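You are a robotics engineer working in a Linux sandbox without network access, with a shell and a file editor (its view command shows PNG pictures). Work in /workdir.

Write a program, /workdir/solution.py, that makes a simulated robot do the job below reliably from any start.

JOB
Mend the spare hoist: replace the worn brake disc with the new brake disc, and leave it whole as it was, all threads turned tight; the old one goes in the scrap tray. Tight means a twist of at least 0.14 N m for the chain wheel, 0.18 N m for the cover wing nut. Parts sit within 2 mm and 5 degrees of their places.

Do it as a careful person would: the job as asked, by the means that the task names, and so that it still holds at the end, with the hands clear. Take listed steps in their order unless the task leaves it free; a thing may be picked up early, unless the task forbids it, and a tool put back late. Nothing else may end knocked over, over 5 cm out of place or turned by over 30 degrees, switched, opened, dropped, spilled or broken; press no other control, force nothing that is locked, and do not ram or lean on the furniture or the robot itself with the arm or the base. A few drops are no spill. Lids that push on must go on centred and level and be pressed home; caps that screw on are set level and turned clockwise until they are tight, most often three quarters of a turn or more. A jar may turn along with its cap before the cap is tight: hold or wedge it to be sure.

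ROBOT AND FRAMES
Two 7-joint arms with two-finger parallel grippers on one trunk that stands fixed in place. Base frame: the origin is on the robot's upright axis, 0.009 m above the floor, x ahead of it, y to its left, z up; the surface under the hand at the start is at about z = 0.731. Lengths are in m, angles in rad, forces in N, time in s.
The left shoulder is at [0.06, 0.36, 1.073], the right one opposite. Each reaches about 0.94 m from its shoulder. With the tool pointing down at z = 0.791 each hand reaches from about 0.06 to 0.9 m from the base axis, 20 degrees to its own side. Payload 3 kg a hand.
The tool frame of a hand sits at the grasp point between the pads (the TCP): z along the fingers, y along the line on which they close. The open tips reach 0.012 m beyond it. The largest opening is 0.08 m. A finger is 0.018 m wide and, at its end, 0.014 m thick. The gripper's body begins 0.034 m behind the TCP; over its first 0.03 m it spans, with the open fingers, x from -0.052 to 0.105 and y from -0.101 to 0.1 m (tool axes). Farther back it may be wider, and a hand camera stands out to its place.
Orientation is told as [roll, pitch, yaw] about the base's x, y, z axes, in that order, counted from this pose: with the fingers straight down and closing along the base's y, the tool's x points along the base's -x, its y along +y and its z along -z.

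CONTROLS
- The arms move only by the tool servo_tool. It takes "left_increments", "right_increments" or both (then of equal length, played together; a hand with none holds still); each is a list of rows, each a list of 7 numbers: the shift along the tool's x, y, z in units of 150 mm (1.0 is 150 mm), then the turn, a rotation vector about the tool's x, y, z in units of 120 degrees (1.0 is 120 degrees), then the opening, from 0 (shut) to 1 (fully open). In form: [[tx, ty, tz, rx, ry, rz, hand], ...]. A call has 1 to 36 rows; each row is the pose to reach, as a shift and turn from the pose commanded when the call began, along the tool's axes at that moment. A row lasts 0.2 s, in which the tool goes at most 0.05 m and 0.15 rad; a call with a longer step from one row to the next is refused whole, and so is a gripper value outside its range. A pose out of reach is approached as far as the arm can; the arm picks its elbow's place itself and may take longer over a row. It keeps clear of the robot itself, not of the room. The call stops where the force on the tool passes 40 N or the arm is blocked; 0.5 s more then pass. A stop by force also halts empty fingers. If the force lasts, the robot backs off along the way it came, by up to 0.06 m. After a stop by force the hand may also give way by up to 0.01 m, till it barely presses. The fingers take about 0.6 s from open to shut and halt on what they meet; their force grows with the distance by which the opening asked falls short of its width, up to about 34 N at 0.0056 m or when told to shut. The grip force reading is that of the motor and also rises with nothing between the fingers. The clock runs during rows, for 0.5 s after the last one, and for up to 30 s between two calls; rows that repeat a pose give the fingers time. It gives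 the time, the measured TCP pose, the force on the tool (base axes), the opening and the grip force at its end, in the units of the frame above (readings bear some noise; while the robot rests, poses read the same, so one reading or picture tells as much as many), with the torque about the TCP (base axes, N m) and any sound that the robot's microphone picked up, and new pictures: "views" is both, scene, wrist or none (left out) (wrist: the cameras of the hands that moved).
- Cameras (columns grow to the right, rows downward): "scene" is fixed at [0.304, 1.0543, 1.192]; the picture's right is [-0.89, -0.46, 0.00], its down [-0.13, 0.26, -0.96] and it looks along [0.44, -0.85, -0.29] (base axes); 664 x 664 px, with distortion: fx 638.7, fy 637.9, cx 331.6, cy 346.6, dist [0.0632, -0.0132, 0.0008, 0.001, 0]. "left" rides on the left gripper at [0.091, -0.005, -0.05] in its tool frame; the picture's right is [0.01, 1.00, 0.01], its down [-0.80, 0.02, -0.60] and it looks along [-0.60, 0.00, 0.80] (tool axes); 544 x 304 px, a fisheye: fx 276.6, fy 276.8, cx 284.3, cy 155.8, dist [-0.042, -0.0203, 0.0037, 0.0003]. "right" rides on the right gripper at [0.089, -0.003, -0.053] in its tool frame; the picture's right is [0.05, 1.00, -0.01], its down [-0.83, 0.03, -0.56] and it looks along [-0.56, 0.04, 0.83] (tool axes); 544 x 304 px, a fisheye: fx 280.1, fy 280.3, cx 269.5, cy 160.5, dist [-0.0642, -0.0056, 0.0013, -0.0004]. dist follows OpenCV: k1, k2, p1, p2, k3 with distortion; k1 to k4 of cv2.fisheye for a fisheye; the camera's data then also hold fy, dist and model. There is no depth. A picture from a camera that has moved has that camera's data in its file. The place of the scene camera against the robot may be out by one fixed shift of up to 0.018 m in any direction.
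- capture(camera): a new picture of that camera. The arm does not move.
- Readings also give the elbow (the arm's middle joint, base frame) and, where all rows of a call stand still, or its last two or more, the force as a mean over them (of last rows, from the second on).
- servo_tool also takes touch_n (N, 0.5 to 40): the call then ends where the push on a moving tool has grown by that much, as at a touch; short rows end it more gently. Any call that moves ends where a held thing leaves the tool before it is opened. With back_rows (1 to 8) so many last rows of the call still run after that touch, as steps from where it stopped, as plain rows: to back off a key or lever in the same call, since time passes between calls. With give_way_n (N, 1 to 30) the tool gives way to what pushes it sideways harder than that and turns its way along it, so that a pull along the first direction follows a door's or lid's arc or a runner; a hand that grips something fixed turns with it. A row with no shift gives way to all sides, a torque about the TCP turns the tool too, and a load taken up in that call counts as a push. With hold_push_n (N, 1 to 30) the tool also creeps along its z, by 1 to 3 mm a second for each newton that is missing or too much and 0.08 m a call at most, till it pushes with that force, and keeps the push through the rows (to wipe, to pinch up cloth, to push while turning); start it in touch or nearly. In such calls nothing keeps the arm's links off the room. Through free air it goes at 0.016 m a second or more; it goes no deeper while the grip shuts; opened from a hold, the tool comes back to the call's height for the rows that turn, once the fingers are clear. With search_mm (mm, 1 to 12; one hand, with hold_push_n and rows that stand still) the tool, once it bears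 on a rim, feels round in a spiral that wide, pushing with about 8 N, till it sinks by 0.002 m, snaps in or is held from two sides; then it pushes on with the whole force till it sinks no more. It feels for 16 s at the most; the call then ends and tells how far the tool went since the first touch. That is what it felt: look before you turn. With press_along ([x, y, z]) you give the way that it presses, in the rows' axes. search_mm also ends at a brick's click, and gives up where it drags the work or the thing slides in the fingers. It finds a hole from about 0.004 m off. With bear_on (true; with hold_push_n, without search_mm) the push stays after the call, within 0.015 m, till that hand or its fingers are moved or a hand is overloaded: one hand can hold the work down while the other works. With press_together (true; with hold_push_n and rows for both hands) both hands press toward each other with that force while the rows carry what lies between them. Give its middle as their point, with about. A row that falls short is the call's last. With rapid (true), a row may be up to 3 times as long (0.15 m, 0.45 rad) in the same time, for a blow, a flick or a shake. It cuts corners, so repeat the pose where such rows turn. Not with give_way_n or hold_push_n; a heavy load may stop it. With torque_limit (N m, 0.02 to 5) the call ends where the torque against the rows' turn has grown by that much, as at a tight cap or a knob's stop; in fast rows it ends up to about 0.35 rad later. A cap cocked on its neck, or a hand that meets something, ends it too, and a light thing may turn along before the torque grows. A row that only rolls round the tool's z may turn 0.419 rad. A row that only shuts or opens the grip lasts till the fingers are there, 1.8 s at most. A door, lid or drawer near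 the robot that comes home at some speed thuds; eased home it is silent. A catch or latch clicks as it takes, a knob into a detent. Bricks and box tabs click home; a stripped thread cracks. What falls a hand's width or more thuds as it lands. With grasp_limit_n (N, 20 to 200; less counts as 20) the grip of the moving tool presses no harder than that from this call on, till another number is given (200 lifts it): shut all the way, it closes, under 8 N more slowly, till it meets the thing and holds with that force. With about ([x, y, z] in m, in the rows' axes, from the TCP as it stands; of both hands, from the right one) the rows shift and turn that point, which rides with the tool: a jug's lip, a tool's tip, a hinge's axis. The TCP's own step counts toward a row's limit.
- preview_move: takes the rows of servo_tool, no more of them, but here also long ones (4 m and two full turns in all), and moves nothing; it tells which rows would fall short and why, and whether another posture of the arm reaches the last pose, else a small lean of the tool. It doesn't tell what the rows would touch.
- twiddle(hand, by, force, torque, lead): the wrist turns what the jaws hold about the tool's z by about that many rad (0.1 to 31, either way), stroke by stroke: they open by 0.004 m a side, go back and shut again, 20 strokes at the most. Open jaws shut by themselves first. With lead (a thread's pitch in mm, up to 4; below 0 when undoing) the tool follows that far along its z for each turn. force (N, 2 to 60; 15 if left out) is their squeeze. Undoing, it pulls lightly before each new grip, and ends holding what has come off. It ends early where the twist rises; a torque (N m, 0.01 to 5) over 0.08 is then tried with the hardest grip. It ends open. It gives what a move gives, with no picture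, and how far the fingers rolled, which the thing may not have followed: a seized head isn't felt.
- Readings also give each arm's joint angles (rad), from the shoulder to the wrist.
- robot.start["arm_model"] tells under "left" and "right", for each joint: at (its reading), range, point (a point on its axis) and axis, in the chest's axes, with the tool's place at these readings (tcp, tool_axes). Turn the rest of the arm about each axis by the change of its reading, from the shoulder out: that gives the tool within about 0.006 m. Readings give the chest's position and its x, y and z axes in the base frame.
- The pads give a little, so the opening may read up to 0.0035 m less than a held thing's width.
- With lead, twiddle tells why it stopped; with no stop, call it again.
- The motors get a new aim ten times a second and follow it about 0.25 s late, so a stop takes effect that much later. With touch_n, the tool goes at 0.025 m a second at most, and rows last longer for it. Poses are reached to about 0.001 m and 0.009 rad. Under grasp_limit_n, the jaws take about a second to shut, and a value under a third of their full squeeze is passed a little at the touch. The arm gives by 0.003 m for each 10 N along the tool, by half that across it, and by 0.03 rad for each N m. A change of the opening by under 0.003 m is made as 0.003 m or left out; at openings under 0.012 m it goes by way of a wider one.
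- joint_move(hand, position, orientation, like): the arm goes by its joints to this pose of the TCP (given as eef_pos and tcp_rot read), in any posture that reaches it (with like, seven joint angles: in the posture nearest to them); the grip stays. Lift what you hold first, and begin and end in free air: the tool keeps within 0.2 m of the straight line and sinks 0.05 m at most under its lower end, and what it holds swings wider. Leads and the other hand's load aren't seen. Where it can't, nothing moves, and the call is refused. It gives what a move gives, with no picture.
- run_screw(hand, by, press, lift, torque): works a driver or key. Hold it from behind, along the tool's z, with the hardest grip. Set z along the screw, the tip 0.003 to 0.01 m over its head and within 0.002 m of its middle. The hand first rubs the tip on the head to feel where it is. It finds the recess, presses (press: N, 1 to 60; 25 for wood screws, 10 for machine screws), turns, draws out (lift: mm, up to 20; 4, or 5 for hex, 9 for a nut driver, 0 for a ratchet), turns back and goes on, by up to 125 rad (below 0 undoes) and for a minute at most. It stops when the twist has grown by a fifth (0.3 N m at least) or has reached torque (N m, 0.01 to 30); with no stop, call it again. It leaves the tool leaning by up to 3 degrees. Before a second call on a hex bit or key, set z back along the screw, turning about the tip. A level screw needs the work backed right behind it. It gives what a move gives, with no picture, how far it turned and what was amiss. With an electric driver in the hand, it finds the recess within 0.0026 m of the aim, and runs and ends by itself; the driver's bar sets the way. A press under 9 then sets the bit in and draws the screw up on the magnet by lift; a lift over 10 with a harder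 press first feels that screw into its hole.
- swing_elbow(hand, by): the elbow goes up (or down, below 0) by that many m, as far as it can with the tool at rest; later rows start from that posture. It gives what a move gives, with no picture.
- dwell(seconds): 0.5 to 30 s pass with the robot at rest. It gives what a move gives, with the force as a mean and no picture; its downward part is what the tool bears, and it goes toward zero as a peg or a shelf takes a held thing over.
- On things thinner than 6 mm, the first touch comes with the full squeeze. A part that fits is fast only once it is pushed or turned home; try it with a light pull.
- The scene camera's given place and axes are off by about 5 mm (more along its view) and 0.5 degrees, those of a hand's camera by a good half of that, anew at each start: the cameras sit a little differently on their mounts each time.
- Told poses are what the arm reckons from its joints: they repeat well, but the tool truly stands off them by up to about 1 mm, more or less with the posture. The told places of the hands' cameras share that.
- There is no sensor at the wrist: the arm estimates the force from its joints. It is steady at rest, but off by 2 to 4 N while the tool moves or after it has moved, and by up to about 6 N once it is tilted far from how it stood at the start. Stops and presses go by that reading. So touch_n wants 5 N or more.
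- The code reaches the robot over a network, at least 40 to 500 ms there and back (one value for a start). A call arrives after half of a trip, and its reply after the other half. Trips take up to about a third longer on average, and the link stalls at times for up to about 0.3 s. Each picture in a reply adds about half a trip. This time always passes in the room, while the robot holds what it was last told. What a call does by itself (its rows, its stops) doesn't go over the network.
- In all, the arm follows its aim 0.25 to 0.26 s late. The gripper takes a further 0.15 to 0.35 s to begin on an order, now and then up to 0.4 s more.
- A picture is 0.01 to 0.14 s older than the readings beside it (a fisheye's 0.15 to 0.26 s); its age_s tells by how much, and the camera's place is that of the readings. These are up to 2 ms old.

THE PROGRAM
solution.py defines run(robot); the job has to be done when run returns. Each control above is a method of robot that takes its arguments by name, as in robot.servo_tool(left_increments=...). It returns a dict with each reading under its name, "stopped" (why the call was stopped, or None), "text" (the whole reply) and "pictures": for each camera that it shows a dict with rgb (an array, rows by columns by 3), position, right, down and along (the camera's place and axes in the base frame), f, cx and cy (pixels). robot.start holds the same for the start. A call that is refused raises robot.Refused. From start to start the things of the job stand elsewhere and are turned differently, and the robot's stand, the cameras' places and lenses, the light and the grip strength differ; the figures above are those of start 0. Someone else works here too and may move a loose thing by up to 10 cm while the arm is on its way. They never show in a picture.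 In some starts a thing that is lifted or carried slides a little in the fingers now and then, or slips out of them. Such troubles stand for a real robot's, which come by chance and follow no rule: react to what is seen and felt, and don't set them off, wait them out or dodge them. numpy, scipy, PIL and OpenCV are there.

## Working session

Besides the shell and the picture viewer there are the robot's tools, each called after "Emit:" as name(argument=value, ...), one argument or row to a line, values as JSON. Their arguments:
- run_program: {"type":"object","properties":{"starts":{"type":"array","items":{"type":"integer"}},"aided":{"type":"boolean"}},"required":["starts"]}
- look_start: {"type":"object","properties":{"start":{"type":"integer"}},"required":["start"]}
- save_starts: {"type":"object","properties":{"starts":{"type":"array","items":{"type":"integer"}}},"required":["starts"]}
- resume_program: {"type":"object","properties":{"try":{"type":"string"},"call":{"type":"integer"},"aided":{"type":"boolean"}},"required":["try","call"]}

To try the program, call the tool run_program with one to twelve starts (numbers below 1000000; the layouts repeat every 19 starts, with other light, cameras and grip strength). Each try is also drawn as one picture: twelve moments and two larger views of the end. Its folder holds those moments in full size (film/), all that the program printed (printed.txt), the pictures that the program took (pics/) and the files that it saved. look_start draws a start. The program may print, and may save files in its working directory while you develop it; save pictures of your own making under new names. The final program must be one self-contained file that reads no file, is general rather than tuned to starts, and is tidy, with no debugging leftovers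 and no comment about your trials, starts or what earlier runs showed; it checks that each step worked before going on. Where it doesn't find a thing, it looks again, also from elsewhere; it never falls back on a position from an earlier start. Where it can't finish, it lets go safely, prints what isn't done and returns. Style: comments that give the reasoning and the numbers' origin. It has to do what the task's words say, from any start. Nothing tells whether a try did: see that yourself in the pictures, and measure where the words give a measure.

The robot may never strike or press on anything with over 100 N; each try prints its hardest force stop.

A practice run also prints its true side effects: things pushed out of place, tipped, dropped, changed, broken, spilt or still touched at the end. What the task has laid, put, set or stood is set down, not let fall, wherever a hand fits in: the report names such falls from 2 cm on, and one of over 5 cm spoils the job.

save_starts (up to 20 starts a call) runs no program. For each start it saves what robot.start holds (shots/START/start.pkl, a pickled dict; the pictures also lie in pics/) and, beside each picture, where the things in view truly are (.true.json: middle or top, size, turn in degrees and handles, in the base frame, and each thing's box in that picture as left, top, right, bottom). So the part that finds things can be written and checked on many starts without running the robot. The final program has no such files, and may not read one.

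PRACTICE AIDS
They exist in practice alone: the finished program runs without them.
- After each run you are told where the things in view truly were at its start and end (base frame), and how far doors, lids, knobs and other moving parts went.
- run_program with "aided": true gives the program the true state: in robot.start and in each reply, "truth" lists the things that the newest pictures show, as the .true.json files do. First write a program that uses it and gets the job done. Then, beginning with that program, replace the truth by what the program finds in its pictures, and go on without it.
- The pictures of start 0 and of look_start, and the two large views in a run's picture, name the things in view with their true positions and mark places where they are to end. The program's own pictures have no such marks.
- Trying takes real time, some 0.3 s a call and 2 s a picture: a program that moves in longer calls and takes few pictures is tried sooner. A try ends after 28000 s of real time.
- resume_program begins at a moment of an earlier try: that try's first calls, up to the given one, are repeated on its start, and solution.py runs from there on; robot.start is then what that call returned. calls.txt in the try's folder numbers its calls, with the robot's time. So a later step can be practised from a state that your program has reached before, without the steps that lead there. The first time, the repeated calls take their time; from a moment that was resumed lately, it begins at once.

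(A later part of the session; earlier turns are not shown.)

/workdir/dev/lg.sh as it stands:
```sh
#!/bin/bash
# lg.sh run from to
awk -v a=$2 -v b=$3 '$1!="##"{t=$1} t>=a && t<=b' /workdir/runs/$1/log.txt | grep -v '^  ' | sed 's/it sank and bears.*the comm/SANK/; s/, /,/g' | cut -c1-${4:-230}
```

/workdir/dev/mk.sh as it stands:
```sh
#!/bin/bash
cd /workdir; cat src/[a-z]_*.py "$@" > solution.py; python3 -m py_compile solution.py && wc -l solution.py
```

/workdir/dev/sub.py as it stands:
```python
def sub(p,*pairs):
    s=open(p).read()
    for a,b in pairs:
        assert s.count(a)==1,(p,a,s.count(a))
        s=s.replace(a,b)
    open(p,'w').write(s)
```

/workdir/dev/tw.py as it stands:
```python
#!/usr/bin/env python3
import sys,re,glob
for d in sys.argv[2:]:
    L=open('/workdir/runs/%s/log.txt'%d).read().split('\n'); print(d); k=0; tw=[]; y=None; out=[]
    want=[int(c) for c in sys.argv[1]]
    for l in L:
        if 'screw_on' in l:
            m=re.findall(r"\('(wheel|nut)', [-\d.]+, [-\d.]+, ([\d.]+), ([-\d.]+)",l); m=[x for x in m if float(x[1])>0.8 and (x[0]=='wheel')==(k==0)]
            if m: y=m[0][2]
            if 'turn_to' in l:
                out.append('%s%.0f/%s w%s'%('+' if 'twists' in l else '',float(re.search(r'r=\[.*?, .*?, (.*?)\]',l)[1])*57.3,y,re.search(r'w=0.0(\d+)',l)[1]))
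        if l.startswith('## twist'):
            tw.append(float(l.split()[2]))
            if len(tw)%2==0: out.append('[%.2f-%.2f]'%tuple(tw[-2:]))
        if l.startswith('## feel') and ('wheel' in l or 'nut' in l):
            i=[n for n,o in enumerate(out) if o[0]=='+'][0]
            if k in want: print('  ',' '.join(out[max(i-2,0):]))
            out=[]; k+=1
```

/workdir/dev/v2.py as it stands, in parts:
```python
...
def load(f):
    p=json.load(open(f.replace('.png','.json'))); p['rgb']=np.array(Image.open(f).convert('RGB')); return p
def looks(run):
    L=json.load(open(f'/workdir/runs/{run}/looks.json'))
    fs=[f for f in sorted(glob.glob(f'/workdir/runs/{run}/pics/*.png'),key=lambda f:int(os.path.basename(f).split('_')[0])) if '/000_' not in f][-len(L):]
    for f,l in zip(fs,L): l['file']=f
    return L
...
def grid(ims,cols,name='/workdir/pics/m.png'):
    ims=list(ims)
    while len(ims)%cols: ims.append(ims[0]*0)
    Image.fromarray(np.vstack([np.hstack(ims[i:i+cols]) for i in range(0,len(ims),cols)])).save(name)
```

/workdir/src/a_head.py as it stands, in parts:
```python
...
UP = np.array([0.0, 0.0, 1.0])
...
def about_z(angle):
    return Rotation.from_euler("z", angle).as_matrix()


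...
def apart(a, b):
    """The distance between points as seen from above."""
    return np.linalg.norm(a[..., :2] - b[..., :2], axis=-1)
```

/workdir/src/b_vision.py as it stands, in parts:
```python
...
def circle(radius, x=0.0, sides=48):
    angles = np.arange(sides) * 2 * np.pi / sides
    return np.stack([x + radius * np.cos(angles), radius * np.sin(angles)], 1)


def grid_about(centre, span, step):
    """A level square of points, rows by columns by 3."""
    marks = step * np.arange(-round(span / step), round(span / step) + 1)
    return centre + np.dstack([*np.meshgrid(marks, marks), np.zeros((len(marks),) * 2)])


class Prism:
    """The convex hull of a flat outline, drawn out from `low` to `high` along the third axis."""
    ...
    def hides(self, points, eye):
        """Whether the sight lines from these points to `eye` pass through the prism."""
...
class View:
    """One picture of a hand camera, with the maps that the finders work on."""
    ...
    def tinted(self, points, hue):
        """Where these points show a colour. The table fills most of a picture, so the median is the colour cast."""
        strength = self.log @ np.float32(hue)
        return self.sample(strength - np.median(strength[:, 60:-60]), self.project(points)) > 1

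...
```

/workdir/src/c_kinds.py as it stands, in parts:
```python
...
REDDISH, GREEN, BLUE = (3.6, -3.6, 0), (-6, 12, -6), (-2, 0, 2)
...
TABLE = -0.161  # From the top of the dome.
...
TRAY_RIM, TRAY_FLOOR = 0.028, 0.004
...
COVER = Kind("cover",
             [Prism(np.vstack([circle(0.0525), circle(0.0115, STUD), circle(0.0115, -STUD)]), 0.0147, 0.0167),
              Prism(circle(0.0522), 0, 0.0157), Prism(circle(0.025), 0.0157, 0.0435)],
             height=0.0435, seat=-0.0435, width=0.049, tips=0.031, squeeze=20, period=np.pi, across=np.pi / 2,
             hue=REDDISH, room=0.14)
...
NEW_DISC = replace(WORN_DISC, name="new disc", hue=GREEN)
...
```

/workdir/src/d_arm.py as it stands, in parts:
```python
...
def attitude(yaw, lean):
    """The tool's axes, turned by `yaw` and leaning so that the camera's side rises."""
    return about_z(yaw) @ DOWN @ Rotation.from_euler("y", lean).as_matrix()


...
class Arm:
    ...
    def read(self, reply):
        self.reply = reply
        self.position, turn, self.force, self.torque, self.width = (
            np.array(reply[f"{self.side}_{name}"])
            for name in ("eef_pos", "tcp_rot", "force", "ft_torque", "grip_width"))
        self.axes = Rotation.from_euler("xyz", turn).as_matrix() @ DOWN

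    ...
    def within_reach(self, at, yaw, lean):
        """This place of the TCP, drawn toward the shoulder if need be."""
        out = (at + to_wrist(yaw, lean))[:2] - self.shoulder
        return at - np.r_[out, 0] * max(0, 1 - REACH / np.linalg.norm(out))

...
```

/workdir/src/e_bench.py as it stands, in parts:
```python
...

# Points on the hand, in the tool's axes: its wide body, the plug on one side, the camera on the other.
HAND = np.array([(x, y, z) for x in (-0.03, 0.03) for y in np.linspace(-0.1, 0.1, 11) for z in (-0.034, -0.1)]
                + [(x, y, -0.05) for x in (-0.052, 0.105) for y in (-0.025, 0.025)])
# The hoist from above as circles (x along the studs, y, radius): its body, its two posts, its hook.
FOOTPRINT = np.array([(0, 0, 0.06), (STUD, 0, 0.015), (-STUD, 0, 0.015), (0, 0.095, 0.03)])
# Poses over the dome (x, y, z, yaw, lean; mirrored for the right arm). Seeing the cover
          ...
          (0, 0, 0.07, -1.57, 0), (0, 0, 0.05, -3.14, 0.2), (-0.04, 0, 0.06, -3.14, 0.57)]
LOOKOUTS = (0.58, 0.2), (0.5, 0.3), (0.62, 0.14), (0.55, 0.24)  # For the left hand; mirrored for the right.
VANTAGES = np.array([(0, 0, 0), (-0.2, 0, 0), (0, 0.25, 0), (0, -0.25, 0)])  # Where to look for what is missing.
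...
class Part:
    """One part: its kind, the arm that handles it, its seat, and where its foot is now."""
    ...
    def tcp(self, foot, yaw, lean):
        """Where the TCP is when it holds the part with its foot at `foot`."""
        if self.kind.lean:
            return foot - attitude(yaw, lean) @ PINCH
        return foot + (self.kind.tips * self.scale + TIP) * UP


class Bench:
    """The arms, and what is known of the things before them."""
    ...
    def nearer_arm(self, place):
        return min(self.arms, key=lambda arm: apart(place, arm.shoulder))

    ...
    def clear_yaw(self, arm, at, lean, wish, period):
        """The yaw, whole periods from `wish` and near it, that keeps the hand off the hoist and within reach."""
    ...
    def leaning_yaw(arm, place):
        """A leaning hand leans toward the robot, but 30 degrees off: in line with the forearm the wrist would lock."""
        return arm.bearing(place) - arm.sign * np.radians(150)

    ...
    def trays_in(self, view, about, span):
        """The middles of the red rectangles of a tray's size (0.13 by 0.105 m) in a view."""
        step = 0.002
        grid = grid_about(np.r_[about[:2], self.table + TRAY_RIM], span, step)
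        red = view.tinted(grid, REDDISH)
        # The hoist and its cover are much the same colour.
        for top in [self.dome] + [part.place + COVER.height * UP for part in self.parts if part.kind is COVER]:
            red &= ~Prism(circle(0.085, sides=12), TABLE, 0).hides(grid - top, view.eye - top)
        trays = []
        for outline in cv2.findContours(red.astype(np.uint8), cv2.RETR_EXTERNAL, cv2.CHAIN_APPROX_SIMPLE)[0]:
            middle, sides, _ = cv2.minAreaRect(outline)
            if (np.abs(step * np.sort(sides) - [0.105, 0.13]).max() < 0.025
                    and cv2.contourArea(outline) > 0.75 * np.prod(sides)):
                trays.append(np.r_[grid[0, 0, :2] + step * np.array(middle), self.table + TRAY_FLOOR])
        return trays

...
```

```bash
cd /workdir && dev/tw.py 012 033_start10 033_start14 033_start15 033_start17 033_start2 033_start5; dev/lg.sh 033_start2 720 860 200
```

```text
033_start10
   -61/-166.0 w365 -135/119.0 w365 +-138/117.0 w365 [0.42-0.26] -145/110.0 w365 +-147/110.0 w367 [0.60-0.12]
   -159/-157.0 w159 -128/84.0 w154 +-137/77.0 w157 [0.41--0.12] -139/72.0 w154 +-147/67.0 w159 [0.76-0.07]
   -21/153.0 w159 3/33.0 w151 +-7/27.0 w157 [0.32--0.08] 165/17.0 w157 +157/13.0 w165 [0.72--0.01]
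033_start14
   -159/83.0 w378 -56/20.0 w365 +-58/20.0 w368 [0.39-0.05] -59/20.0 w368 +-62/20.0 w371 [0.39-0.10] -63/20.0 w374 +-66/20.0 w374 [0.28-0.15] -67/22.0 w378 +-70/22.0 w378 [0.22-0.23] -86/22.0 w365 +-88/22.0 w368 [0.56-0.15]
   -159/-154.0 w157 -75/129.0 w15 +-85/127.0 w157 [0.27-0.06] -98/114.0 w154 +-107/108.0 w16 [0.58-0.11] -110/100.0 w154 +-119/97.0 w163 [0.66-0.01]
   -159/179.0 w147 -113/98.0 w154 +-122/92.0 w157 [0.70-0.24] -127/84.0 w154 +-136/80.0 w163 [0.86-0.23]
033_start15
   -21/83.0 w366 121/46.0 w366 +118/43.0 w366 [0.17-0.15] 113/39.0 w366 +111/39.0 w368 [0.56-0.04]
   -159/-160.0 w156 -125/81.0 w15 +-134/78.0 w154 [-0.02--0.26] -139/69.0 w15 +-148/66.0 w156 [0.37--0.09] 27/56.0 w15 +18/53.0 w161 [0.60--0.20]
   -21/6.0 w15 138/-9.0 w156 +129/-16.0 w161 [0.75-0.15]
033_start17
   -61/-176.0 w364 -94/162.0 w354 +-96/162.0 w357 [0.57-0.04]
   -159/179.0 w146 -109/101.0 w148 +-119/95.0 w154 [0.46-0.05] -121/87.0 w147 +-130/84.0 w157 [0.61-0.11] -132/78.0 w148 +-141/74.0 w16 [0.75-0.05]
   -21/-44.0 w141 84/73.0 w144 +74/73.0 w15 [0.13--0.03] 27/-123.0 w148 +17/-130.0 w153 [0.32--0.07] 8/-142.0 w148 +-1/-146.0 w158 [0.66--0.01]
033_start2
   -159/96.0 w343 -48/27.0 w343 +-50/27.0 w346 [0.38--0.04]
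   -159/22.0 w148 -23/6.0 w14 +-33/0.0 w148 [0.27--0.07] -41/-12.0 w14 +-50/-16.0 w151 [0.39--0.01] -57/-27.0 w143 +-66/-31.0 w159 [0.63--0.10]
   -21/-1.0 w138 105/-45.0 w143 +96/-52.0 w148 [0.57-0.15] 92/-59.0 w143 +84/-63.0 w151 [0.81-0.26]
033_start5
   77/-178.0 w342 8/114.0 w342 +6/114.0 w344 [0.47--0.02]
   -21/0.0 w137 105/-46.0 w14 +95/-53.0 w146 [0.49-0.01] 84/-66.0 w143 +75/-71.0 w151 [0.62-0.01]
   -21/-27.0 w146 99/-53.0 w14 +90/-59.0 w143 [0.34--0.05] 78/-72.0 w143 +69/-78.0 w151 [0.67-0.06]
724 L locate/look_closely/travel/creep p=[0.7426,0.2226,0.8237] r=[0.003,0.577,-2.019] F=[0.1,-1.7,0.8] Tz=0.06 w=0.0801/0 j=[0.4,-1.1,1.0,-1.0]   
726 L take_up/locate/look_closely/look p=[0.7426,0.2227,0.8237] r=[0.003,0.577,-2.019] F=[0.1,-1.7,0.9] Tz=0.06 w=0.0801/0 j=[0.4,-1.1,1.0,-1.0]   
## look 23
## match new disc 1 0.7262 [0.733,0.224,0.7484] 0.0
## fit new disc [0.7331,0.2243,0.7484,0.0115,0.9714]
731 L take_up/locate/look_closely/travel p=[0.7338,0.2241,0.9487] r=[-0.002,0.578,2.465] F=[0.6,-0.7,1.1] Tz=0.06 w=0.0801/0 j=[1.1,-0.9,0.4,-3.1]   
738 L locate/look_closely/travel/creep p=[0.7334,0.224,0.8241] r=[0.0,0.578,2.465] F=[1.4,-0.7,-0.1] Tz=0.08 w=0.0801/0 j=[0.8,-1.1,0.2,-3.0]   
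739 L take_up/locate/look_closely/look p=[0.7334,0.2238,0.8243] r=[0.0,0.572,2.464] F=[1.3,-0.6,-0.4] Tz=0.12 w=0.0801/0 j=[0.8,-1.1,0.2,-3.0]   
## look 24
## match new disc 1 0.6967 [0.7331,0.2253,0.7484] 0.0
## fit new disc [0.733,0.2254,0.7484,0.0081,0.9714]
744 L lay_on/take_up/feel_top/travel p=[0.7337,0.2254,0.9492] r=[-0.009,0.572,-1.918] F=[1.9,-1.8,1.2] Tz=0.06 w=0.0361/0 j=[0.5,-0.9,1.2,-1.1]   
752 L take_up/feel_top/travel/creep p=[0.734,0.2266,0.789] r=[0.01,0.559,-1.909] F=[2.2,-0.2,-0.5] Tz=-0.19 w=0.0361/0 j=[0.4,-1.1,1.0,-0.9] TOUCH  
## TROUBLE take_up/feel_top/travel/creep the left hand met something on its way
754 L free_hand/let_go/open_to p=[0.7341,0.2262,0.7889] r=[0.008,0.564,-1.911] F=[1.2,-1.5,-0.7] Tz=-0.13 w=0.0582/0 j=[0.4,-1.1,1.0,-0.9]   
757 L free_hand p=[0.7338,0.2278,0.9486] r=[0.008,0.564,-1.911] F=[-0.5,1.0,0.3] Tz=-0.42 w=0.0582/0 j=[0.4,-0.9,1.2,-1.1]   
761 L lay_on/take_up/limber_up/travel p=[0.6146,0.362,1.0992] r=[-0.007,-0.002,0.002] F=[0.9,-1.7,0.3] Tz=-0.16 w=0.0582/0 j=[0.3,0.0,1.1,-0.0]   
763 L lay_on/take_up/limber_up/travel p=[0.6144,0.3595,1.0996] r=[0.002,0.0,0.002] F=[0.0,-0.2,0.6] Tz=-0.04 w=0.0582/0 j=[0.3,-0.0,1.1,0.0]   
764 L take_up/limber_up/travel/creep p=[0.6144,0.3596,1.0996] r=[0.002,0.0,0.002] F=[0.0,-0.2,0.7] Tz=-0.02 w=0.0582/0 j=[0.3,-0.0,1.1,0.0]   
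766 L lay_on/take_up/limber_up/unwind p=[0.6144,0.3596,1.0997] r=[0.002,0.0,0.002] F=[0.0,-0.2,0.6] Tz=-0.03 w=0.0582/0 j=[0.3,-0.0,1.1,0.0]   
770 L take_up/locate/look_closely/travel p=[0.7332,0.2249,0.9487] r=[0.0,0.571,-1.919] F=[-0.1,-1.7,0.6] Tz=0.00 w=0.0801/0 j=[0.4,-0.9,1.2,-1.1]   
776 L locate/look_closely/travel/creep p=[0.7336,0.2257,0.8247] r=[0.002,0.579,-1.915] F=[-0.3,0.8,1.0] Tz=-0.05 w=0.0801/0 j=[0.3,-1.0,1.0,-1.0]   
778 L take_up/locate/look_closely/look p=[0.7336,0.2257,0.8247] r=[0.002,0.579,-1.915] F=[-0.2,0.6,0.9] Tz=-0.03 w=0.0801/0 j=[0.3,-1.0,1.0,-1.0]   
## look 25
## match new disc 1 0.7187 [0.733,0.2244,0.7484] 0.0
## fit new disc [0.7332,0.2245,0.7484,0.0172,0.9714]
782 L take_up/feel_top/travel/creep p=[0.7342,0.2262,0.7841] r=[0.007,0.546,-1.917] F=[0.5,3.7,6.3] Tz=0.02 w=0.0359/0 j=[0.3,-1.0,1.0,-1.0]   
783 L take_up/feel_top/travel/creep p=[0.7344,0.2268,0.7848] r=[0.01,0.552,-1.911] F=[-0.6,8.2,10.1] Tz=-0.40 w=0.0359/0 j=[0.3,-1.0,1.0,-0.9]   
784 L take_up/feel_top/travel/creep p=[0.7347,0.2266,0.7843] r=[0.012,0.55,-1.913] F=[0.6,10.1,14.8] Tz=-0.43 w=0.0359/0 j=[0.3,-1.0,1.0,-0.9]   
785 L take_up/feel_top/travel/creep p=[0.7345,0.2268,0.7845] r=[0.009,0.551,-1.915] F=[2.6,15.6,19.3] Tz=-0.43 w=0.0359/0 j=[0.3,-1.0,1.0,-0.9]   
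## TROUBLE take_up/feel_top/travel/creep the left hand cannot reach [0.733 0.225 0.782]
787 L free_hand/let_go/open_to p=[0.7349,0.2277,0.7856] r=[0.007,0.564,-1.916] F=[2.1,17.6,22.9] Tz=-0.61 w=0.058/0 j=[0.3,-1.0,1.0,-0.9]   
790 L free_hand p=[0.7298,0.2055,0.9385] r=[-0.037,0.67,-1.93] F=[0.8,0.1,-1.1] Tz=-0.17 w=0.058/0 j=[0.4,-1.0,1.3,-1.1]   
792 L free_hand p=[0.7342,0.2242,0.9481] r=[-0.004,0.585,-1.913] F=[0.7,-1.1,-0.7] Tz=-0.05 w=0.058/0 j=[0.4,-0.9,1.2,-1.1]   
793 L free_hand p=[0.7342,0.2264,0.9488] r=[-0.005,0.576,-1.922] F=[1.0,-1.3,-0.1] Tz=-0.10 w=0.058/0 j=[0.4,-0.9,1.2,-1.1]   
797 L lay_on/take_up/limber_up/travel p=[0.6145,0.3605,1.1] r=[-0.004,0.0,-0.007] F=[1.2,-2.4,-1.3] Tz=-0.12 w=0.058/0 j=[0.3,0.0,1.1,-0.0]   
799 L take_up/limber_up/travel/creep p=[0.6151,0.3608,1.0997] r=[0.002,-0.004,0.0] F=[0.5,-2.4,-0.9] Tz=-0.09 w=0.058/0 j=[0.3,-0.0,1.1,0.0]   
800 L lay_on/take_up/limber_up/unwind p=[0.6151,0.3607,1.0997] r=[0.002,-0.004,0.0] F=[0.5,-2.5,-0.8] Tz=-0.08 w=0.058/0 j=[0.3,-0.0,1.1,0.0]   
805 L take_up/locate/look_closely/travel p=[0.7334,0.2244,0.9487] r=[-0.007,0.576,-1.92] F=[1.9,-0.5,-0.3] Tz=-0.12 w=0.0801/0 j=[0.4,-0.9,1.2,-1.1]   
811 L locate/look_closely/travel/creep p=[0.7326,0.2239,0.8239] r=[0.001,0.572,-1.916] F=[1.5,-0.3,1.0] Tz=0.09 w=0.0801/0 j=[0.3,-1.0,1.0,-1.0]   
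812 L take_up/locate/look_closely/look p=[0.7326,0.2239,0.8239] r=[0.001,0.572,-1.916] F=[1.6,-0.3,1.0] Tz=0.12 w=0.0801/0 j=[0.3,-1.0,1.0,-1.0]   
## look 26
## match new disc 1 0.727 [0.7332,0.2245,0.7484] 0.0
## fit new disc [0.7333,0.2245,0.7484,0.0186,0.9714]
816 L take_up/feel_top/travel/creep p=[0.7344,0.2263,0.7873] r=[0.014,0.553,-1.911] F=[0.4,0.4,-1.1] Tz=-0.06 w=0.0359/0 j=[0.3,-1.0,1.0,-0.9] TOUCH  
## TROUBLE take_up/feel_top/travel/creep the left hand met something on its way
817 L free_hand/let_go/open_to p=[0.7344,0.2257,0.7873] r=[0.014,0.557,-1.913] F=[-0.2,0.2,0.1] Tz=-0.12 w=0.058/0 j=[0.3,-1.0,1.0,-0.9]   
821 L free_hand p=[0.7341,0.229,0.9493] r=[0.014,0.557,-1.911] F=[0.4,-2.0,0.0] Tz=-0.01 w=0.058/0 j=[0.4,-0.9,1.1,-1.1]   
822 L free_hand p=[0.7339,0.2264,0.9486] r=[-0.004,0.577,-1.922] F=[2.1,0.5,0.5] Tz=0.07 w=0.058/0 j=[0.4,-0.9,1.1,-1.1]   
826 L lay_on/take_up/limber_up/travel p=[0.6153,0.3601,1.0998] r=[0.0,-0.003,0.003] F=[0.7,-2.2,-0.8] Tz=0.03 w=0.058/0 j=[0.2,0.0,1.1,0.0]   
828 L take_up/limber_up/travel/creep p=[0.6153,0.36,1.0997] r=[0.0,-0.002,0.002] F=[0.6,-2.4,-1.0] Tz=0.04 w=0.058/0 j=[0.2,0.0,1.1,0.0]   
829 L lay_on/take_up/limber_up/unwind p=[0.6153,0.36,1.0997] r=[0.0,-0.002,0.002] F=[0.5,-2.3,-0.9] Tz=0.02 w=0.058/0 j=[0.2,0.0,1.1,0.0]   
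834 L take_up/locate/look_closely/travel p=[0.7326,0.2249,0.9487] r=[-0.005,0.574,-1.918] F=[0.8,-0.6,-0.1] Tz=0.03 w=0.0798/0 j=[0.3,-0.9,1.1,-1.1]   
840 L locate/look_closely/travel/creep p=[0.7327,0.2245,0.8238] r=[-0.005,0.574,-1.918] F=[1.9,1.1,0.8] Tz=-0.06 w=0.0798/0 j=[0.3,-1.0,1.0,-1.0]   
842 L take_up/locate/look_closely/look p=[0.7327,0.2246,0.8239] r=[-0.005,0.574,-1.918] F=[1.7,0.0,-0.1] Tz=0.13 w=0.0798/0 j=[0.3,-1.0,1.0,-1.0]   
## look 27
## match new disc 1 0.7152 [0.7333,0.2245,0.7484] 0.0
## fit new disc [0.7332,0.2243,0.7484,0.0093,0.9714]
847 L lay_on/take_up/feel_top/travel p=[0.7335,0.2242,0.9489] r=[-0.004,0.574,2.464] F=[1.2,-0.8,1.8] Tz=-0.06 w=0.0361/0 j=[1.0,-0.8,0.3,-3.2]   
855 L take_up/feel_top/travel/creep p=[0.7334,0.2237,0.7817] r=[-0.004,0.574,2.464] F=[2.2,-0.3,0.3] Tz=0.27 w=0.0361/0 j=[0.6,-1.1,0.1,-3.0]   
859 L lay_on/take_up/feel_top/touch p=[0.734,0.2237,0.7696] r=[-0.004,0.574,2.464] F=[0.9,-2.3,1.3] Tz=0.08 w=0.0361/0 j=[0.6,-1.1,0.0,-3.0] TOUCH  
860 L lay_on/take_up/feel_top/touch p=[0.7341,0.2236,0.7696] r=[-0.002,0.574,2.464] F=[1.3,-2.3,2.0] Tz=-0.02 w=0.0364/0 j=[0.6,-1.1,0.0,-3.0] TOUCH  
## feel new disc -0.3 entry 0.0
```

```bash
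cd /workdir && cat > dev/t16.py <<'E'
exec(open('/workdir/dev/v2.py').read())
run=sys.argv[1]; L=looks(run); ims=[]
for k in map(int,sys.argv[2:]):
    v=View(load(L[k]['file']),np.zeros(6)); s=v.log@np.float32(REDDISH); s-=np.median(s[:,60:-60])
    print(L[k]['side'],L[k]['tag'])
    m=cv2.applyColorMap(np.clip(s*85,0,255).astype(np.uint8),cv2.COLORMAP_JET)[...,::-1].copy(); m[s<1]//=3
    ims+= [v.picture['rgb'],m]
grid(ims,2)
E
python3 dev/t16.py 033_start5 0 3 5
```

```text
left survey/overview
right survey/overview
left survey/overview
```

View /workdir/pics/m.png

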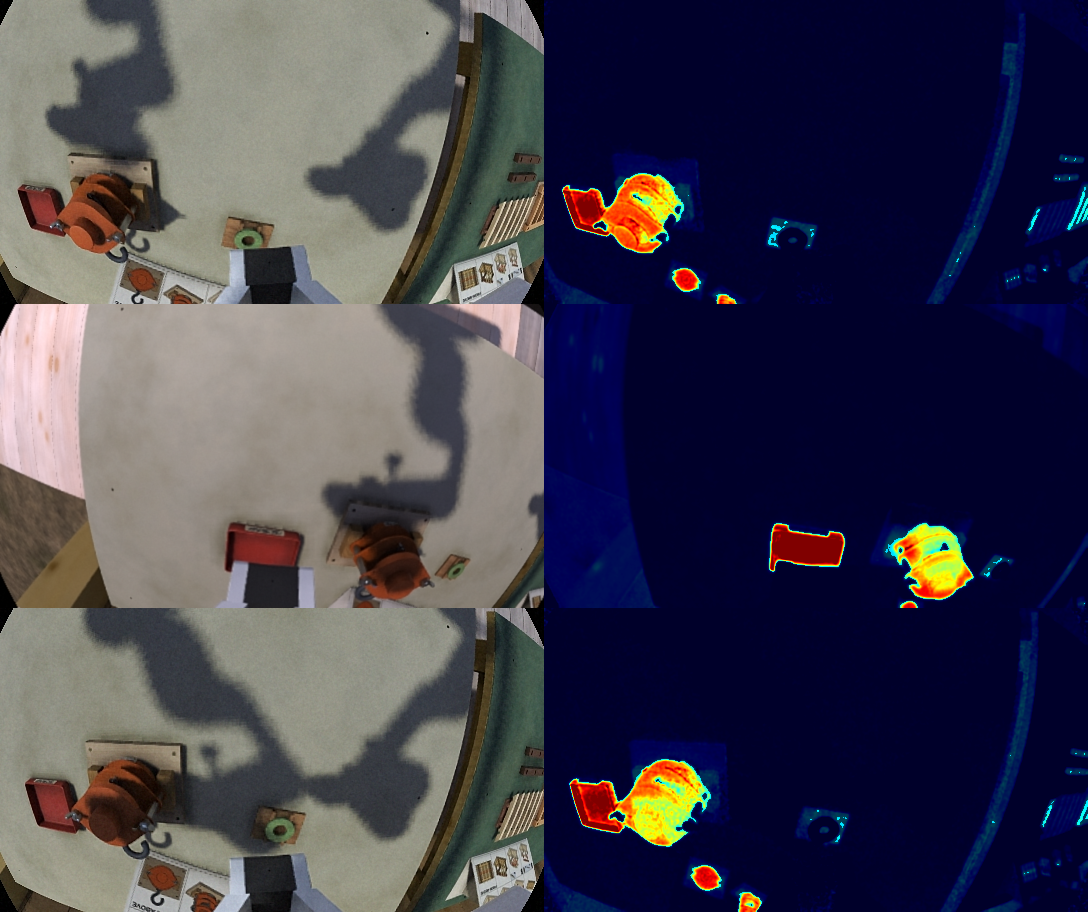

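```bash
cd /workdir && python3 dev/t16.py 033_start5 1 4; dev/lg.sh 033_start5 0 45 150 | grep '##'
```

```text
right survey/overview
right survey/overview
## look 0
## look 1
## match cover 2 0.3157 [0.749,-0.072,0.8485] 1.43
## trays
## trays
## TROUBLE survey/overview the scrap tray is not to be seen
## look 2
## look 3
## match cover 2 0.2283 [0.746,-0.072,0.8485] 1.43
## trays
## trays
## TROUBLE survey/overview the scrap tray is not to be seen
## look 4
## look 5
## match cover 2 0.3109 [0.749,-0.075,0.8485] 1.43
## trays [0.7949,-0.3124,0.735]
## trays
## match new disc 1 0.3758 [0.863,0.201,0.737] 0.0
## match new disc 1 0.5356 [0.857,0.186,0.737] 0.0
```

View /workdir/pics/m.png

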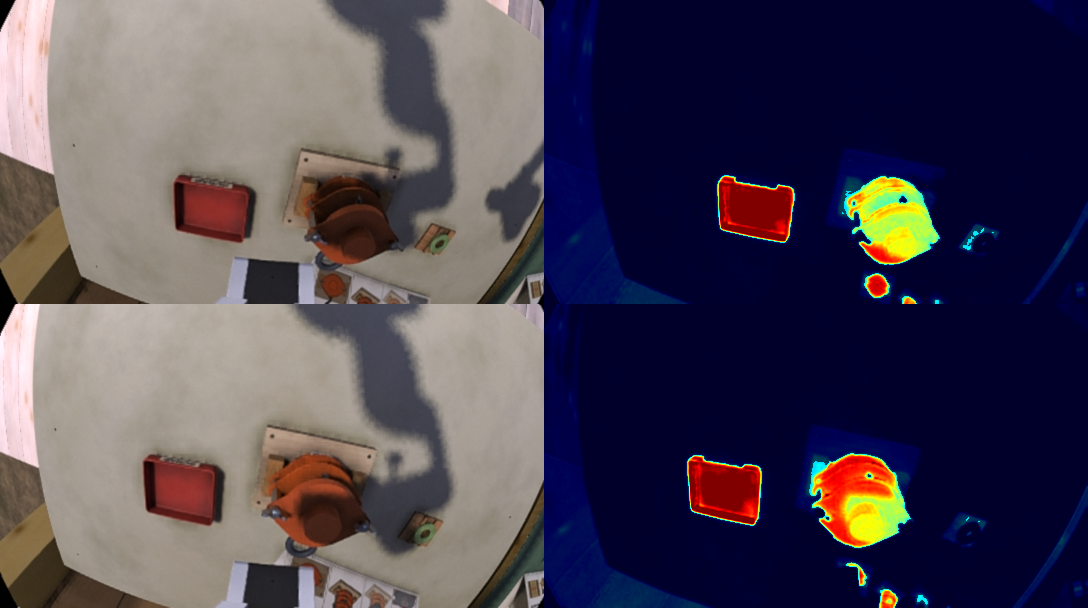

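```bash
cd /workdir && cat > dev/t17.py <<'E'
exec(open('/workdir/dev/v2.py').read())
import re
for run in sys.argv[1:]:
    run=os.path.basename(run); L=looks(run); log=open(f'/workdir/runs/{run}/log.txt').read()
    m=re.search(r'match cover 2 \S+ (\[.*\]) (\S+)',log); dome=np.array(eval(m[1]))+COVER.height*UP
    out=[]
    for k,l in enumerate(L):
        if 'overview' in l['tag']: table=dome[2]+TABLE
        elif 'tray' in l['tag']: table=float(re.search(r'## survey \S+ \S+ (\S+)',log)[1])
        else: continue
        view=View(load(l['file']),np.array(l['mount'])); step=0.002
        g=grid_about(np.r_[dome[:2],table+TRAY_RIM],0.55,step); red=view.tinted(g,REDDISH)
        red&=~Prism(circle(0.085,sides=12),TABLE,0).hides(g-dome,view.eye-dome)
        o=[]
        for c in cv2.findContours(red.astype(np.uint8),cv2.RETR_EXTERNAL,cv2.CHAIN_APPROX_SIMPLE)[0]:
            mid,s,_=cv2.minAreaRect(c); s=np.sort(s); p=g[0,0,:2]+step*np.array(mid)
            if s[0]>28: o.append('%s%.0fx%.0f/%.0f'%('' if p[1]<-0.15 and 0.55<p[0]<0.86 else '?',2*s[0],2*s[1],100*cv2.contourArea(c)/np.prod(s)))
        out.append(('o' if 'overview' in l['tag'] else 't')+l['side'][0]+':'+','.join(o))
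    print(run,*out)
E
python3 dev/t17.py runs/029* runs/032* runs/033*
```

```text
029_start1 or:116x144/96 ol:124x159/93 tr:115x139/97 tr:115x140/97
029_start10 or:?60x79/79,107x125/93 ol:102x142/81 tr:102x127/95 tr:102x126/96
029_start11 ol:?60x98/67,?65x91/79,123x124/88 or:?62x92/79,112x136/95 tr:?64x65/78,105x131/96 tr:?102x111/79,105x130/96
029_start4 or:?65x101/75,111x128/95 ol:122x127/89 tr:108x123/96 tr:108x123/96
029_start6 ol:?61x80/82,104x146/92 or:104x127/93 tr:103x124/96 tr:103x123/96
029_start7 or:?90x212/66,120x136/94 ol:?62x74/78,127x162/91,?108x118/60 tr:117x137/95 tr:117x137/96
029_start8 or:?71x120/79,120x136/95 ol:119x150/94,?92x360/77 tr:118x135/95 tr:?73x104/75,117x135/96
029_start9 or:116x131/95 ol:?101x183/42,?58x97/79,?68x94/49,115x143/93,?89x378/87 tr:111x128/96 tr:111x128/96
032_start0 or:?110x139/92 ol:?106x153/93 tr:?56x65/80,?104x138/95 tr:?105x137/95,?78x132/71
032_start12 or:?56x61/72,109x138/95 ol:126x139/87,?142x448/77 tr:?64x66/80,108x134/94 tr:?103x108/81,107x133/96
032_start13 or:?57x140/56,?75x99/70,?61x90/42,?104x560/78,125x139/95 ol:?64x92/68,?74x74/75,?58x88/35,122x152/95 tr:131x139/85 tr:120x135/96
032_start14 ol:135x135/85,?166x409/72 or:115x138/92 tr:110x135/97 tr:110x135/97
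032_start15 ol:123x131/81 or:135x147/90
032_start16 or:?64x103/79,118x137/93 ol:?57x97/79,117x157/92,?60x200/51 tr:111x132/95 tr:110x133/95
032_start17 or:128x129/84 ol:131x142/87 tr:119x126/95 tr:118x126/96
032_start18 or:108x126/91 ol:?61x65/80,113x141/91 tr:104x128/95 tr:104x128/96
033_start10 or:?59x80/80,106x126/93 ol:102x141/81 tr:102x127/95 tr:102x127/95
033_start14 ol:135x136/85,?170x406/73 or:116x138/92 tr:110x136/97 tr:110x136/96
033_start15 ol:123x133/80 or:134x146/91 tr:122x142/96 tr:122x142/96
033_start17 or:128x129/84 ol:?74x76/36,131x141/87 tr:118x126/96 tr:118x126/96
033_start2 or:107x138/94 ol:?65x96/63,111x152/90 tr:105x133/95 tr:105x133/95
033_start5 ol:?71x82/78,128x157/57 or:130x145/91 ol:?69x91/74,103x200/51 or:131x144/67 or:128x146/93 ol:?70x74/79,127x153/68 tr:115x139/96 tr:115x139/96
```

```bash
cd /workdir && dev/lg.sh 033_start10 1040 1058 260 | cut -d' ' -f1-4,7,8,10-; echo; dev/lg.sh 033_start17 228 244 260| cut -d' ' -f1-4,7,8,10-; echo;  dev/lg.sh 033_start17 1015 1024 260| cut -d' ' -f1-4,7,8,10-; echo; dev/lg.sh 033_start10 772 783 260| cut -d' ' -f1-4,7,8,10-
```

```text
1040 L locate/look_closely/travel/creep p=[0.4461,0.1468,0.8237] Tz=0.09 w=0.0797/0   
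1042 L take_up/locate/look_closely/look p=[0.4461,0.1468,0.8238] Tz=0.08 w=0.0797/0   
## look 31
## match wing nut [0.4455,0.1462,0.748] 0.39
## fit wing nut
1044 L screw_on/take_up/travel/creep p=[0.4458,0.1464,0.794] Tz=0.09 w=0.0346/0   
1046 L screw_on/take_up/creep p=[0.4456,0.1465,0.7642] Tz=0.43 w=0.0297/0   
1048 L screw_on/take_up/shut p=[0.4456,0.1466,0.7644] Tz=0.35 w=0.0159/38   [('nut',0.446,0.147,0.748,-158.0,0)]
1052 L screw_on/take_up p=[0.4463,0.1465,0.9744] Tz=-0.08 w=0.0157/38   [('nut',0.446,0.146,0.958,-158.0,0)]
1052 L screw_on/take_up/shut p=[0.4464,0.1465,0.9743] Tz=-0.09 w=0.0157/38   
1055 L screw_on/start_thread/slip_on/travel p=[0.5268,0.1287,0.9734] Tz=0.12 w=0.0/30 the held thing left the tool; the commanded pose is now the  ['heard: thud'] [('nut',0.518,0.131,0.749,-47.0,0)]
## TROUBLE start_thread/slip_on/travel/take_stop it of the hand
1056 L free_hand/comes_up p=[0.5268,0.1285,0.977] Tz=-0.01 w=0.0/29   
1057 L free_hand/let_go/open_to p=[0.5268,0.1285,0.977] Tz=-0.01 w=0.03/0   
1058 L free_hand p=[0.5268,0.1285,0.977] Tz=-0.01 w=0.03/0   

228 L put_aside/take_up/unscrew/grip_anew p=[0.7321,0.06,0.8952] Tz=0.14 w=0.0294/0   
229 L take_up/unscrew/grip_anew/shut p=[0.7321,0.0599,0.8953] Tz=0.14 w=0.0154/37   
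231 L put_aside/take_up/unscrew/turn_to p=[0.7317,0.0599,0.8961] Tz=0.08 w=0.0154/37   [('nut',0.732,0.06,0.881,21.0,0)]
232 L put_aside/take_up/unscrew/comes_up p=[0.7317,0.0598,0.8991] Tz=0.07 w=0.0154/37   [('nut',0.732,0.06,0.885,21.0,0)]
236 L put_aside/take_up p=[0.7323,0.0596,0.9601] Tz=0.04 w=0.0154/37   [('nut',0.733,0.06,0.945,21.0,0)]
236 L put_aside/take_up/shut p=[0.7323,0.0595,0.96] Tz=0.04 w=0.0154/37   
239 L put_aside/set_down/travel p=[0.534,-0.1133,0.96] Tz=0.10 w=0.0154/37   [('nut',0.534,-0.113,0.945,21.0,0)]
241 L put_aside/set_down/travel/creep p=[0.5339,-0.1134,0.9161] Tz=0.25 w=0.0/26 the held thing left the tool; the commanded pose is now the  ['heard: thud'] [('nut',0.535,-0.114,0.74,10.0,0)]
## TROUBLE set_down/travel/creep/take_stop it of the hand
242 L free_hand/comes_up p=[0.534,-0.113,0.9199] Tz=0.17 w=0.0/26   
244 L free_hand/let_go/open_to p=[0.534,-0.113,0.9199] Tz=0.16 w=0.029/0   

1015 L screw_on/take_up/travel/creep p=[0.5354,-0.1135,0.7848] Tz=0.13 w=0.0356/0   
1017 L screw_on/take_up/creep p=[0.5354,-0.1134,0.754] Tz=0.13 w=0.029/0   
1018 L screw_on/take_up/shut p=[0.5353,-0.1133,0.7541] Tz=0.14 w=0.0154/37   [('nut',0.536,-0.113,0.74,10.0,0)]
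1022 L screw_on/take_up p=[0.5363,-0.1139,0.9604] Tz=0.14 w=0.0/29 the held thing left the tool; the commanded pose is now the  ['heard: thud'] [('nut',0.538,-0.114,0.74,61.0,0)]
## TROUBLE screw_on/take_up/take_stop it of the hand
1023 L free_hand/comes_up p=[0.5361,-0.1139,0.964] Tz=0.20 w=0.0/29   
1024 L free_hand/let_go/open_to p=[0.5361,-0.1139,0.964] Tz=0.20 w=0.029/0   

774 L screw_on/take_up/travel/creep p=[0.3721,0.023,0.8167] Tz=0.05 w=0.051/0   
776 L screw_on/take_up/creep p=[0.3721,0.0229,0.7872] Tz=0.15 w=0.051/0   
778 L screw_on/take_up/shut p=[0.3721,0.0229,0.7872] Tz=0.16 w=0.037/38   [('wheel',0.373,0.021,0.748,9.0,0)]
780 L screw_on/take_up p=[0.3728,0.0223,0.8236] Tz=0.02 w=0.0/29 the held thing left the tool; the commanded pose is now the   [('wheel',0.376,0.02,0.749,8.0,0)]
## TROUBLE screw_on/take_up/take_stop it of the hand
781 L free_hand/comes_up p=[0.3727,0.0225,0.8301] Tz=0.03 w=0.0/30   
782 L free_hand/let_go/open_to p=[0.3727,0.0225,0.8301] Tz=0.04 w=0.0516/0   
```

```bash
cd /workdir && python3 - <<'E'
import sys; sys.path.insert(0,'dev')
from sub import sub
sub('src/e_bench.py',
('''# Points on the hand, in the tool's axes: its wide body, the plug on one side, the camera on the other.''',
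 '''# Points on the hand, in the tool's axes: its wide body, the plug and the camera on its sides, the wrist.'''),
('''for y in (-0.025, 0.025)])
''','''for y in (-0.025, 0.025)]
                + [(x, y, z) for x, y in circle(0.045, sides=12) for z in np.linspace(-0.22, -0.1, 7)])
'''),
("LOOKOUTS = (0.58, 0.2), (0.5, 0.3), (0.62, 0.14), (0.55, 0.24)","LOOKOUTS = (0.58, 0.2), (0.64, 0.3), (0.62, 0.14), (0.5, 0.3)"),
('''of a tray's size (0.13 by 0.105 m) in a view."""''','''of a tray's size in a view; seen aslant, its walls add to that."""'''),
('''[0.105, 0.13]).max() < 0.025
                    and cv2.contourArea(outline) > 0.75''','''[0.116, 0.141]).max() < 0.028
                    and cv2.contourArea(outline) > 0.78'''))
E
cat > dev/t18.py <<'E'
exec(open('/workdir/dev/v2.py').read())
exec(''.join(open('/workdir/src/'+f).read() for f in ('d_arm.py','e_bench.py')))
import types,re
done=set()
for run in sys.argv[1:]:
    n=int(run.split('start')[1]); log=open(run+'/log.txt').read()
    m=re.search(r'## survey (\S+) (\S+) (\S+) (\[.*?\])',log)
    if n%19 in done or not m: continue
    done.add(n%19)
    b=Bench(types.SimpleNamespace(start=pickle.load(open(f'/workdir/shots/{n%19}/start.pkl','rb'))))
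    b.scale,b.stud_yaw,b.table=map(float,m.groups()[:3]); b.dome=np.array(eval(m[4]))
    for a in b.arms: a.dome=b.dome
    d=np.array(eval(re.search(r'fit new disc (.*)',log)[1])[:3]); t=np.array(eval(re.findall(r'## trays (\[.*?\])',log)[-1])); o=[]
    for p,lean in (d,NEW_DISC.lean),(t,np.radians(22)):
        arm=b.nearer_arm(p); part=Part(NEW_DISC,arm,b.scale); w=b.leaning_yaw(arm,p); at=part.tcp(p,w,lean); y=b.clear_yaw(arm,at,lean,w,0.1)
        pts=(at - arm.dome + HAND @ attitude(y, lean).T) @ about_z(b.stud_yaw) / b.scale
        gap=np.maximum((apart(pts[:, None], FOOTPRINT) - FOOTPRINT[:, 2]).min(1), pts[:, 2] + 0.015).min()
        o.append('%s rel %s wish %.2f d %.2f gap %.0f short %.0f'%(arm.side[0],(p-b.dome)[:2],w,y-w,1000*gap,1000*apart(at,arm.within_reach(at,y,lean))))
    print(n,b.dome[:2],*o,sep=' | ')
E
python3 dev/t18.py runs/033* runs/032* runs/029* runs/026*; python3 -c "
import pickle,numpy as np
s=pickle.load(open('/workdir/shots/0/start.pkl','rb'));m=s['arm_model']['left']
print([j['range'] for j in m['joints']] if isinstance(m,dict) and 'joints' in m else m)"
```

```text
10 | [0.66 0.04] | l rel [-0.07  0.22] wish -2.82 d 0.00 gap 47 short 0 | r rel [ 0.05 -0.25] wish 2.84 d 0.00 gap 58 short 0
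14 | [0.73 0.09] | l rel [0.07 0.15] wish -2.79 d 4.60 gap 38 short 0 | r rel [ 0.03 -0.38] wish 2.71 d 0.00 gap 182 short 0
15 | [ 0.69 -0.06] | l rel [-0.12  0.26] wish -2.92 d 0.00 gap 111 short 0 | r rel [ 0.13 -0.29] wish 2.64 d 0.00 gap 133 short 0
17 | [ 0.72 -0.  ] | l rel [0.   0.23] wish -2.81 d 0.00 gap 47 short 0 | r rel [ 0.08 -0.29] wish 2.71 d 0.00 gap 118 short 0
2 | [0.7  0.06] | l rel [0.03 0.16] wish -2.82 d -1.00 gap 20 short 0 | r rel [-0.11 -0.29] wish 2.86 d 0.00 gap 137 short 0
5 | [ 0.75 -0.07] | l rel [0.1  0.26] wish -2.84 d 0.00 gap 79 short 0 | r rel [ 0.05 -0.23] wish 2.69 d 0.00 gap 59 short 0
0 | [0.73 0.13] | l rel [-0.01  0.25] wish -2.58 d 0.00 gap 53 short 0 | r rel [-0.09 -0.23] wish 3.04 d 0.00 gap 84 short 0
12 | [0.77 0.06] | l rel [-0.14  0.18] wish -2.82 d 0.00 gap 79 short 0 | r rel [-0.13 -0.26] wish 2.89 d 0.00 gap 122 short 0
13 | [0.67 0.09] | l rel [-0.09  0.16] wish -2.82 d 0.00 gap 27 short 0 | r rel [ 0.01 -0.26] wish 2.93 d 0.00 gap 74 short 0
16 | [0.66 0.06] | l rel [-0.16  0.19] wish -2.86 d 0.00 gap 101 short 0 | r rel [ 0.09 -0.38] wish 2.68 d 0.00 gap 214 short 0
18 | [0.66 0.1 ] | l rel [-0.03  0.24] wish -2.66 d 0.00 gap 56 short 0 | r rel [ 0.13 -0.25] wish 2.89 d 0.00 gap 109 short 0
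1 | [0.73 0.04] | l rel [-0.15  0.2 ] wish -2.85 d 0.00 gap 97 short 0 | r rel [-0.06 -0.36] wish 2.69 d 0.00 gap 184 short 0
11 | [ 0.65 -0.03] | l rel [-0.04  0.26] wish -2.85 d 0.00 gap 87 short 0 | r rel [-0.09 -0.32] wish 2.64 d 0.00 gap 159 short 0
4 | [0.76 0.04] | l rel [-0.14  0.21] wish -2.81 d 0.00 gap 100 short 0 | r rel [-0.06 -0.21] wish 2.91 d 0.00 gap 47 short 0
6 | [ 0.71 -0.07] | l rel [-0.1   0.24] wish -2.95 d 0.00 gap 93 short 0 | r rel [-0.03 -0.29] wish 2.62 d 0.00 gap 93 short 0
7 | [0.66 0.08] | l rel [-0.13  0.21] wish -2.77 d 0.00 gap 87 short 0 | r rel [ 0.02 -0.37] wish 2.74 d 0.00 gap 183 short 0
8 | [0.7  0.12] | l rel [-0.16  0.18] wish -2.74 d 0.00 gap 88 short 0 | r rel [-0.12 -0.3 ] wish 2.96 d 0.00 gap 151 short 0
9 | [0.69 0.13] | l rel [-0.13  0.13] wish -2.80 d 0.00 gap 37 short 0 | r rel [-0.07 -0.3 ] wish 2.95 d 0.00 gap 137 short 0
3 | [ 0.73 -0.1 ] | l rel [-0.02  0.18] wish -3.02 d -0.10 gap 16 short 0 | r rel [ 0.12 -0.23] wish 2.66 d 0.00 gap 82 short 0
{'at': [0.05463, -0.6175, -0.01937, 2.43421, -0.00995, 1.32366, 0.04695], 'range': [[-2.86234, 2.86234], [-1.72788, 1.72788], [-2.86234, 2.86234], [0.10472, 3.03687], [-2.86234, 2.86234], [-0.57596, 3.12414], [-3.64774, 2.07694]], 'point': [[0.06, 0.36, 0.0], [0.06, 0.36, 0.0], [-0.1227, 0.37, 0.2577], [-0.0554, 0.3679, 0.3054], [0.3368, 0.3525, 0.2919], [0.3368, 0.3525, 0.2919], [0.4248, 0.3487, 0.185]], 'axis': [[0.0, 0.0, -1.0], [0.0545, 0.9985, 0.0], [0.5781, -0.0316, -0.8154], [0.0387, 0.9992, -0.0112], [-0.969, 0.0403, 0.2436], [0.0412, 0.9992, -0.0016], [-0.001, 0.0017, 1.0]], 'slides': [False, False, False, False, False, False, False], 'tcp': [0.4249, 0.3486, 0.085], 'tool_axes': [[-1.0, -0.0058, -0.001], [-0.0058, 1.0, -0.0017], [0.001, -0.0017, -1.0]]}
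```

```bash
cd /workdir && dev/mk.sh dev/log2.py
```

```text
1086 solution.py
```

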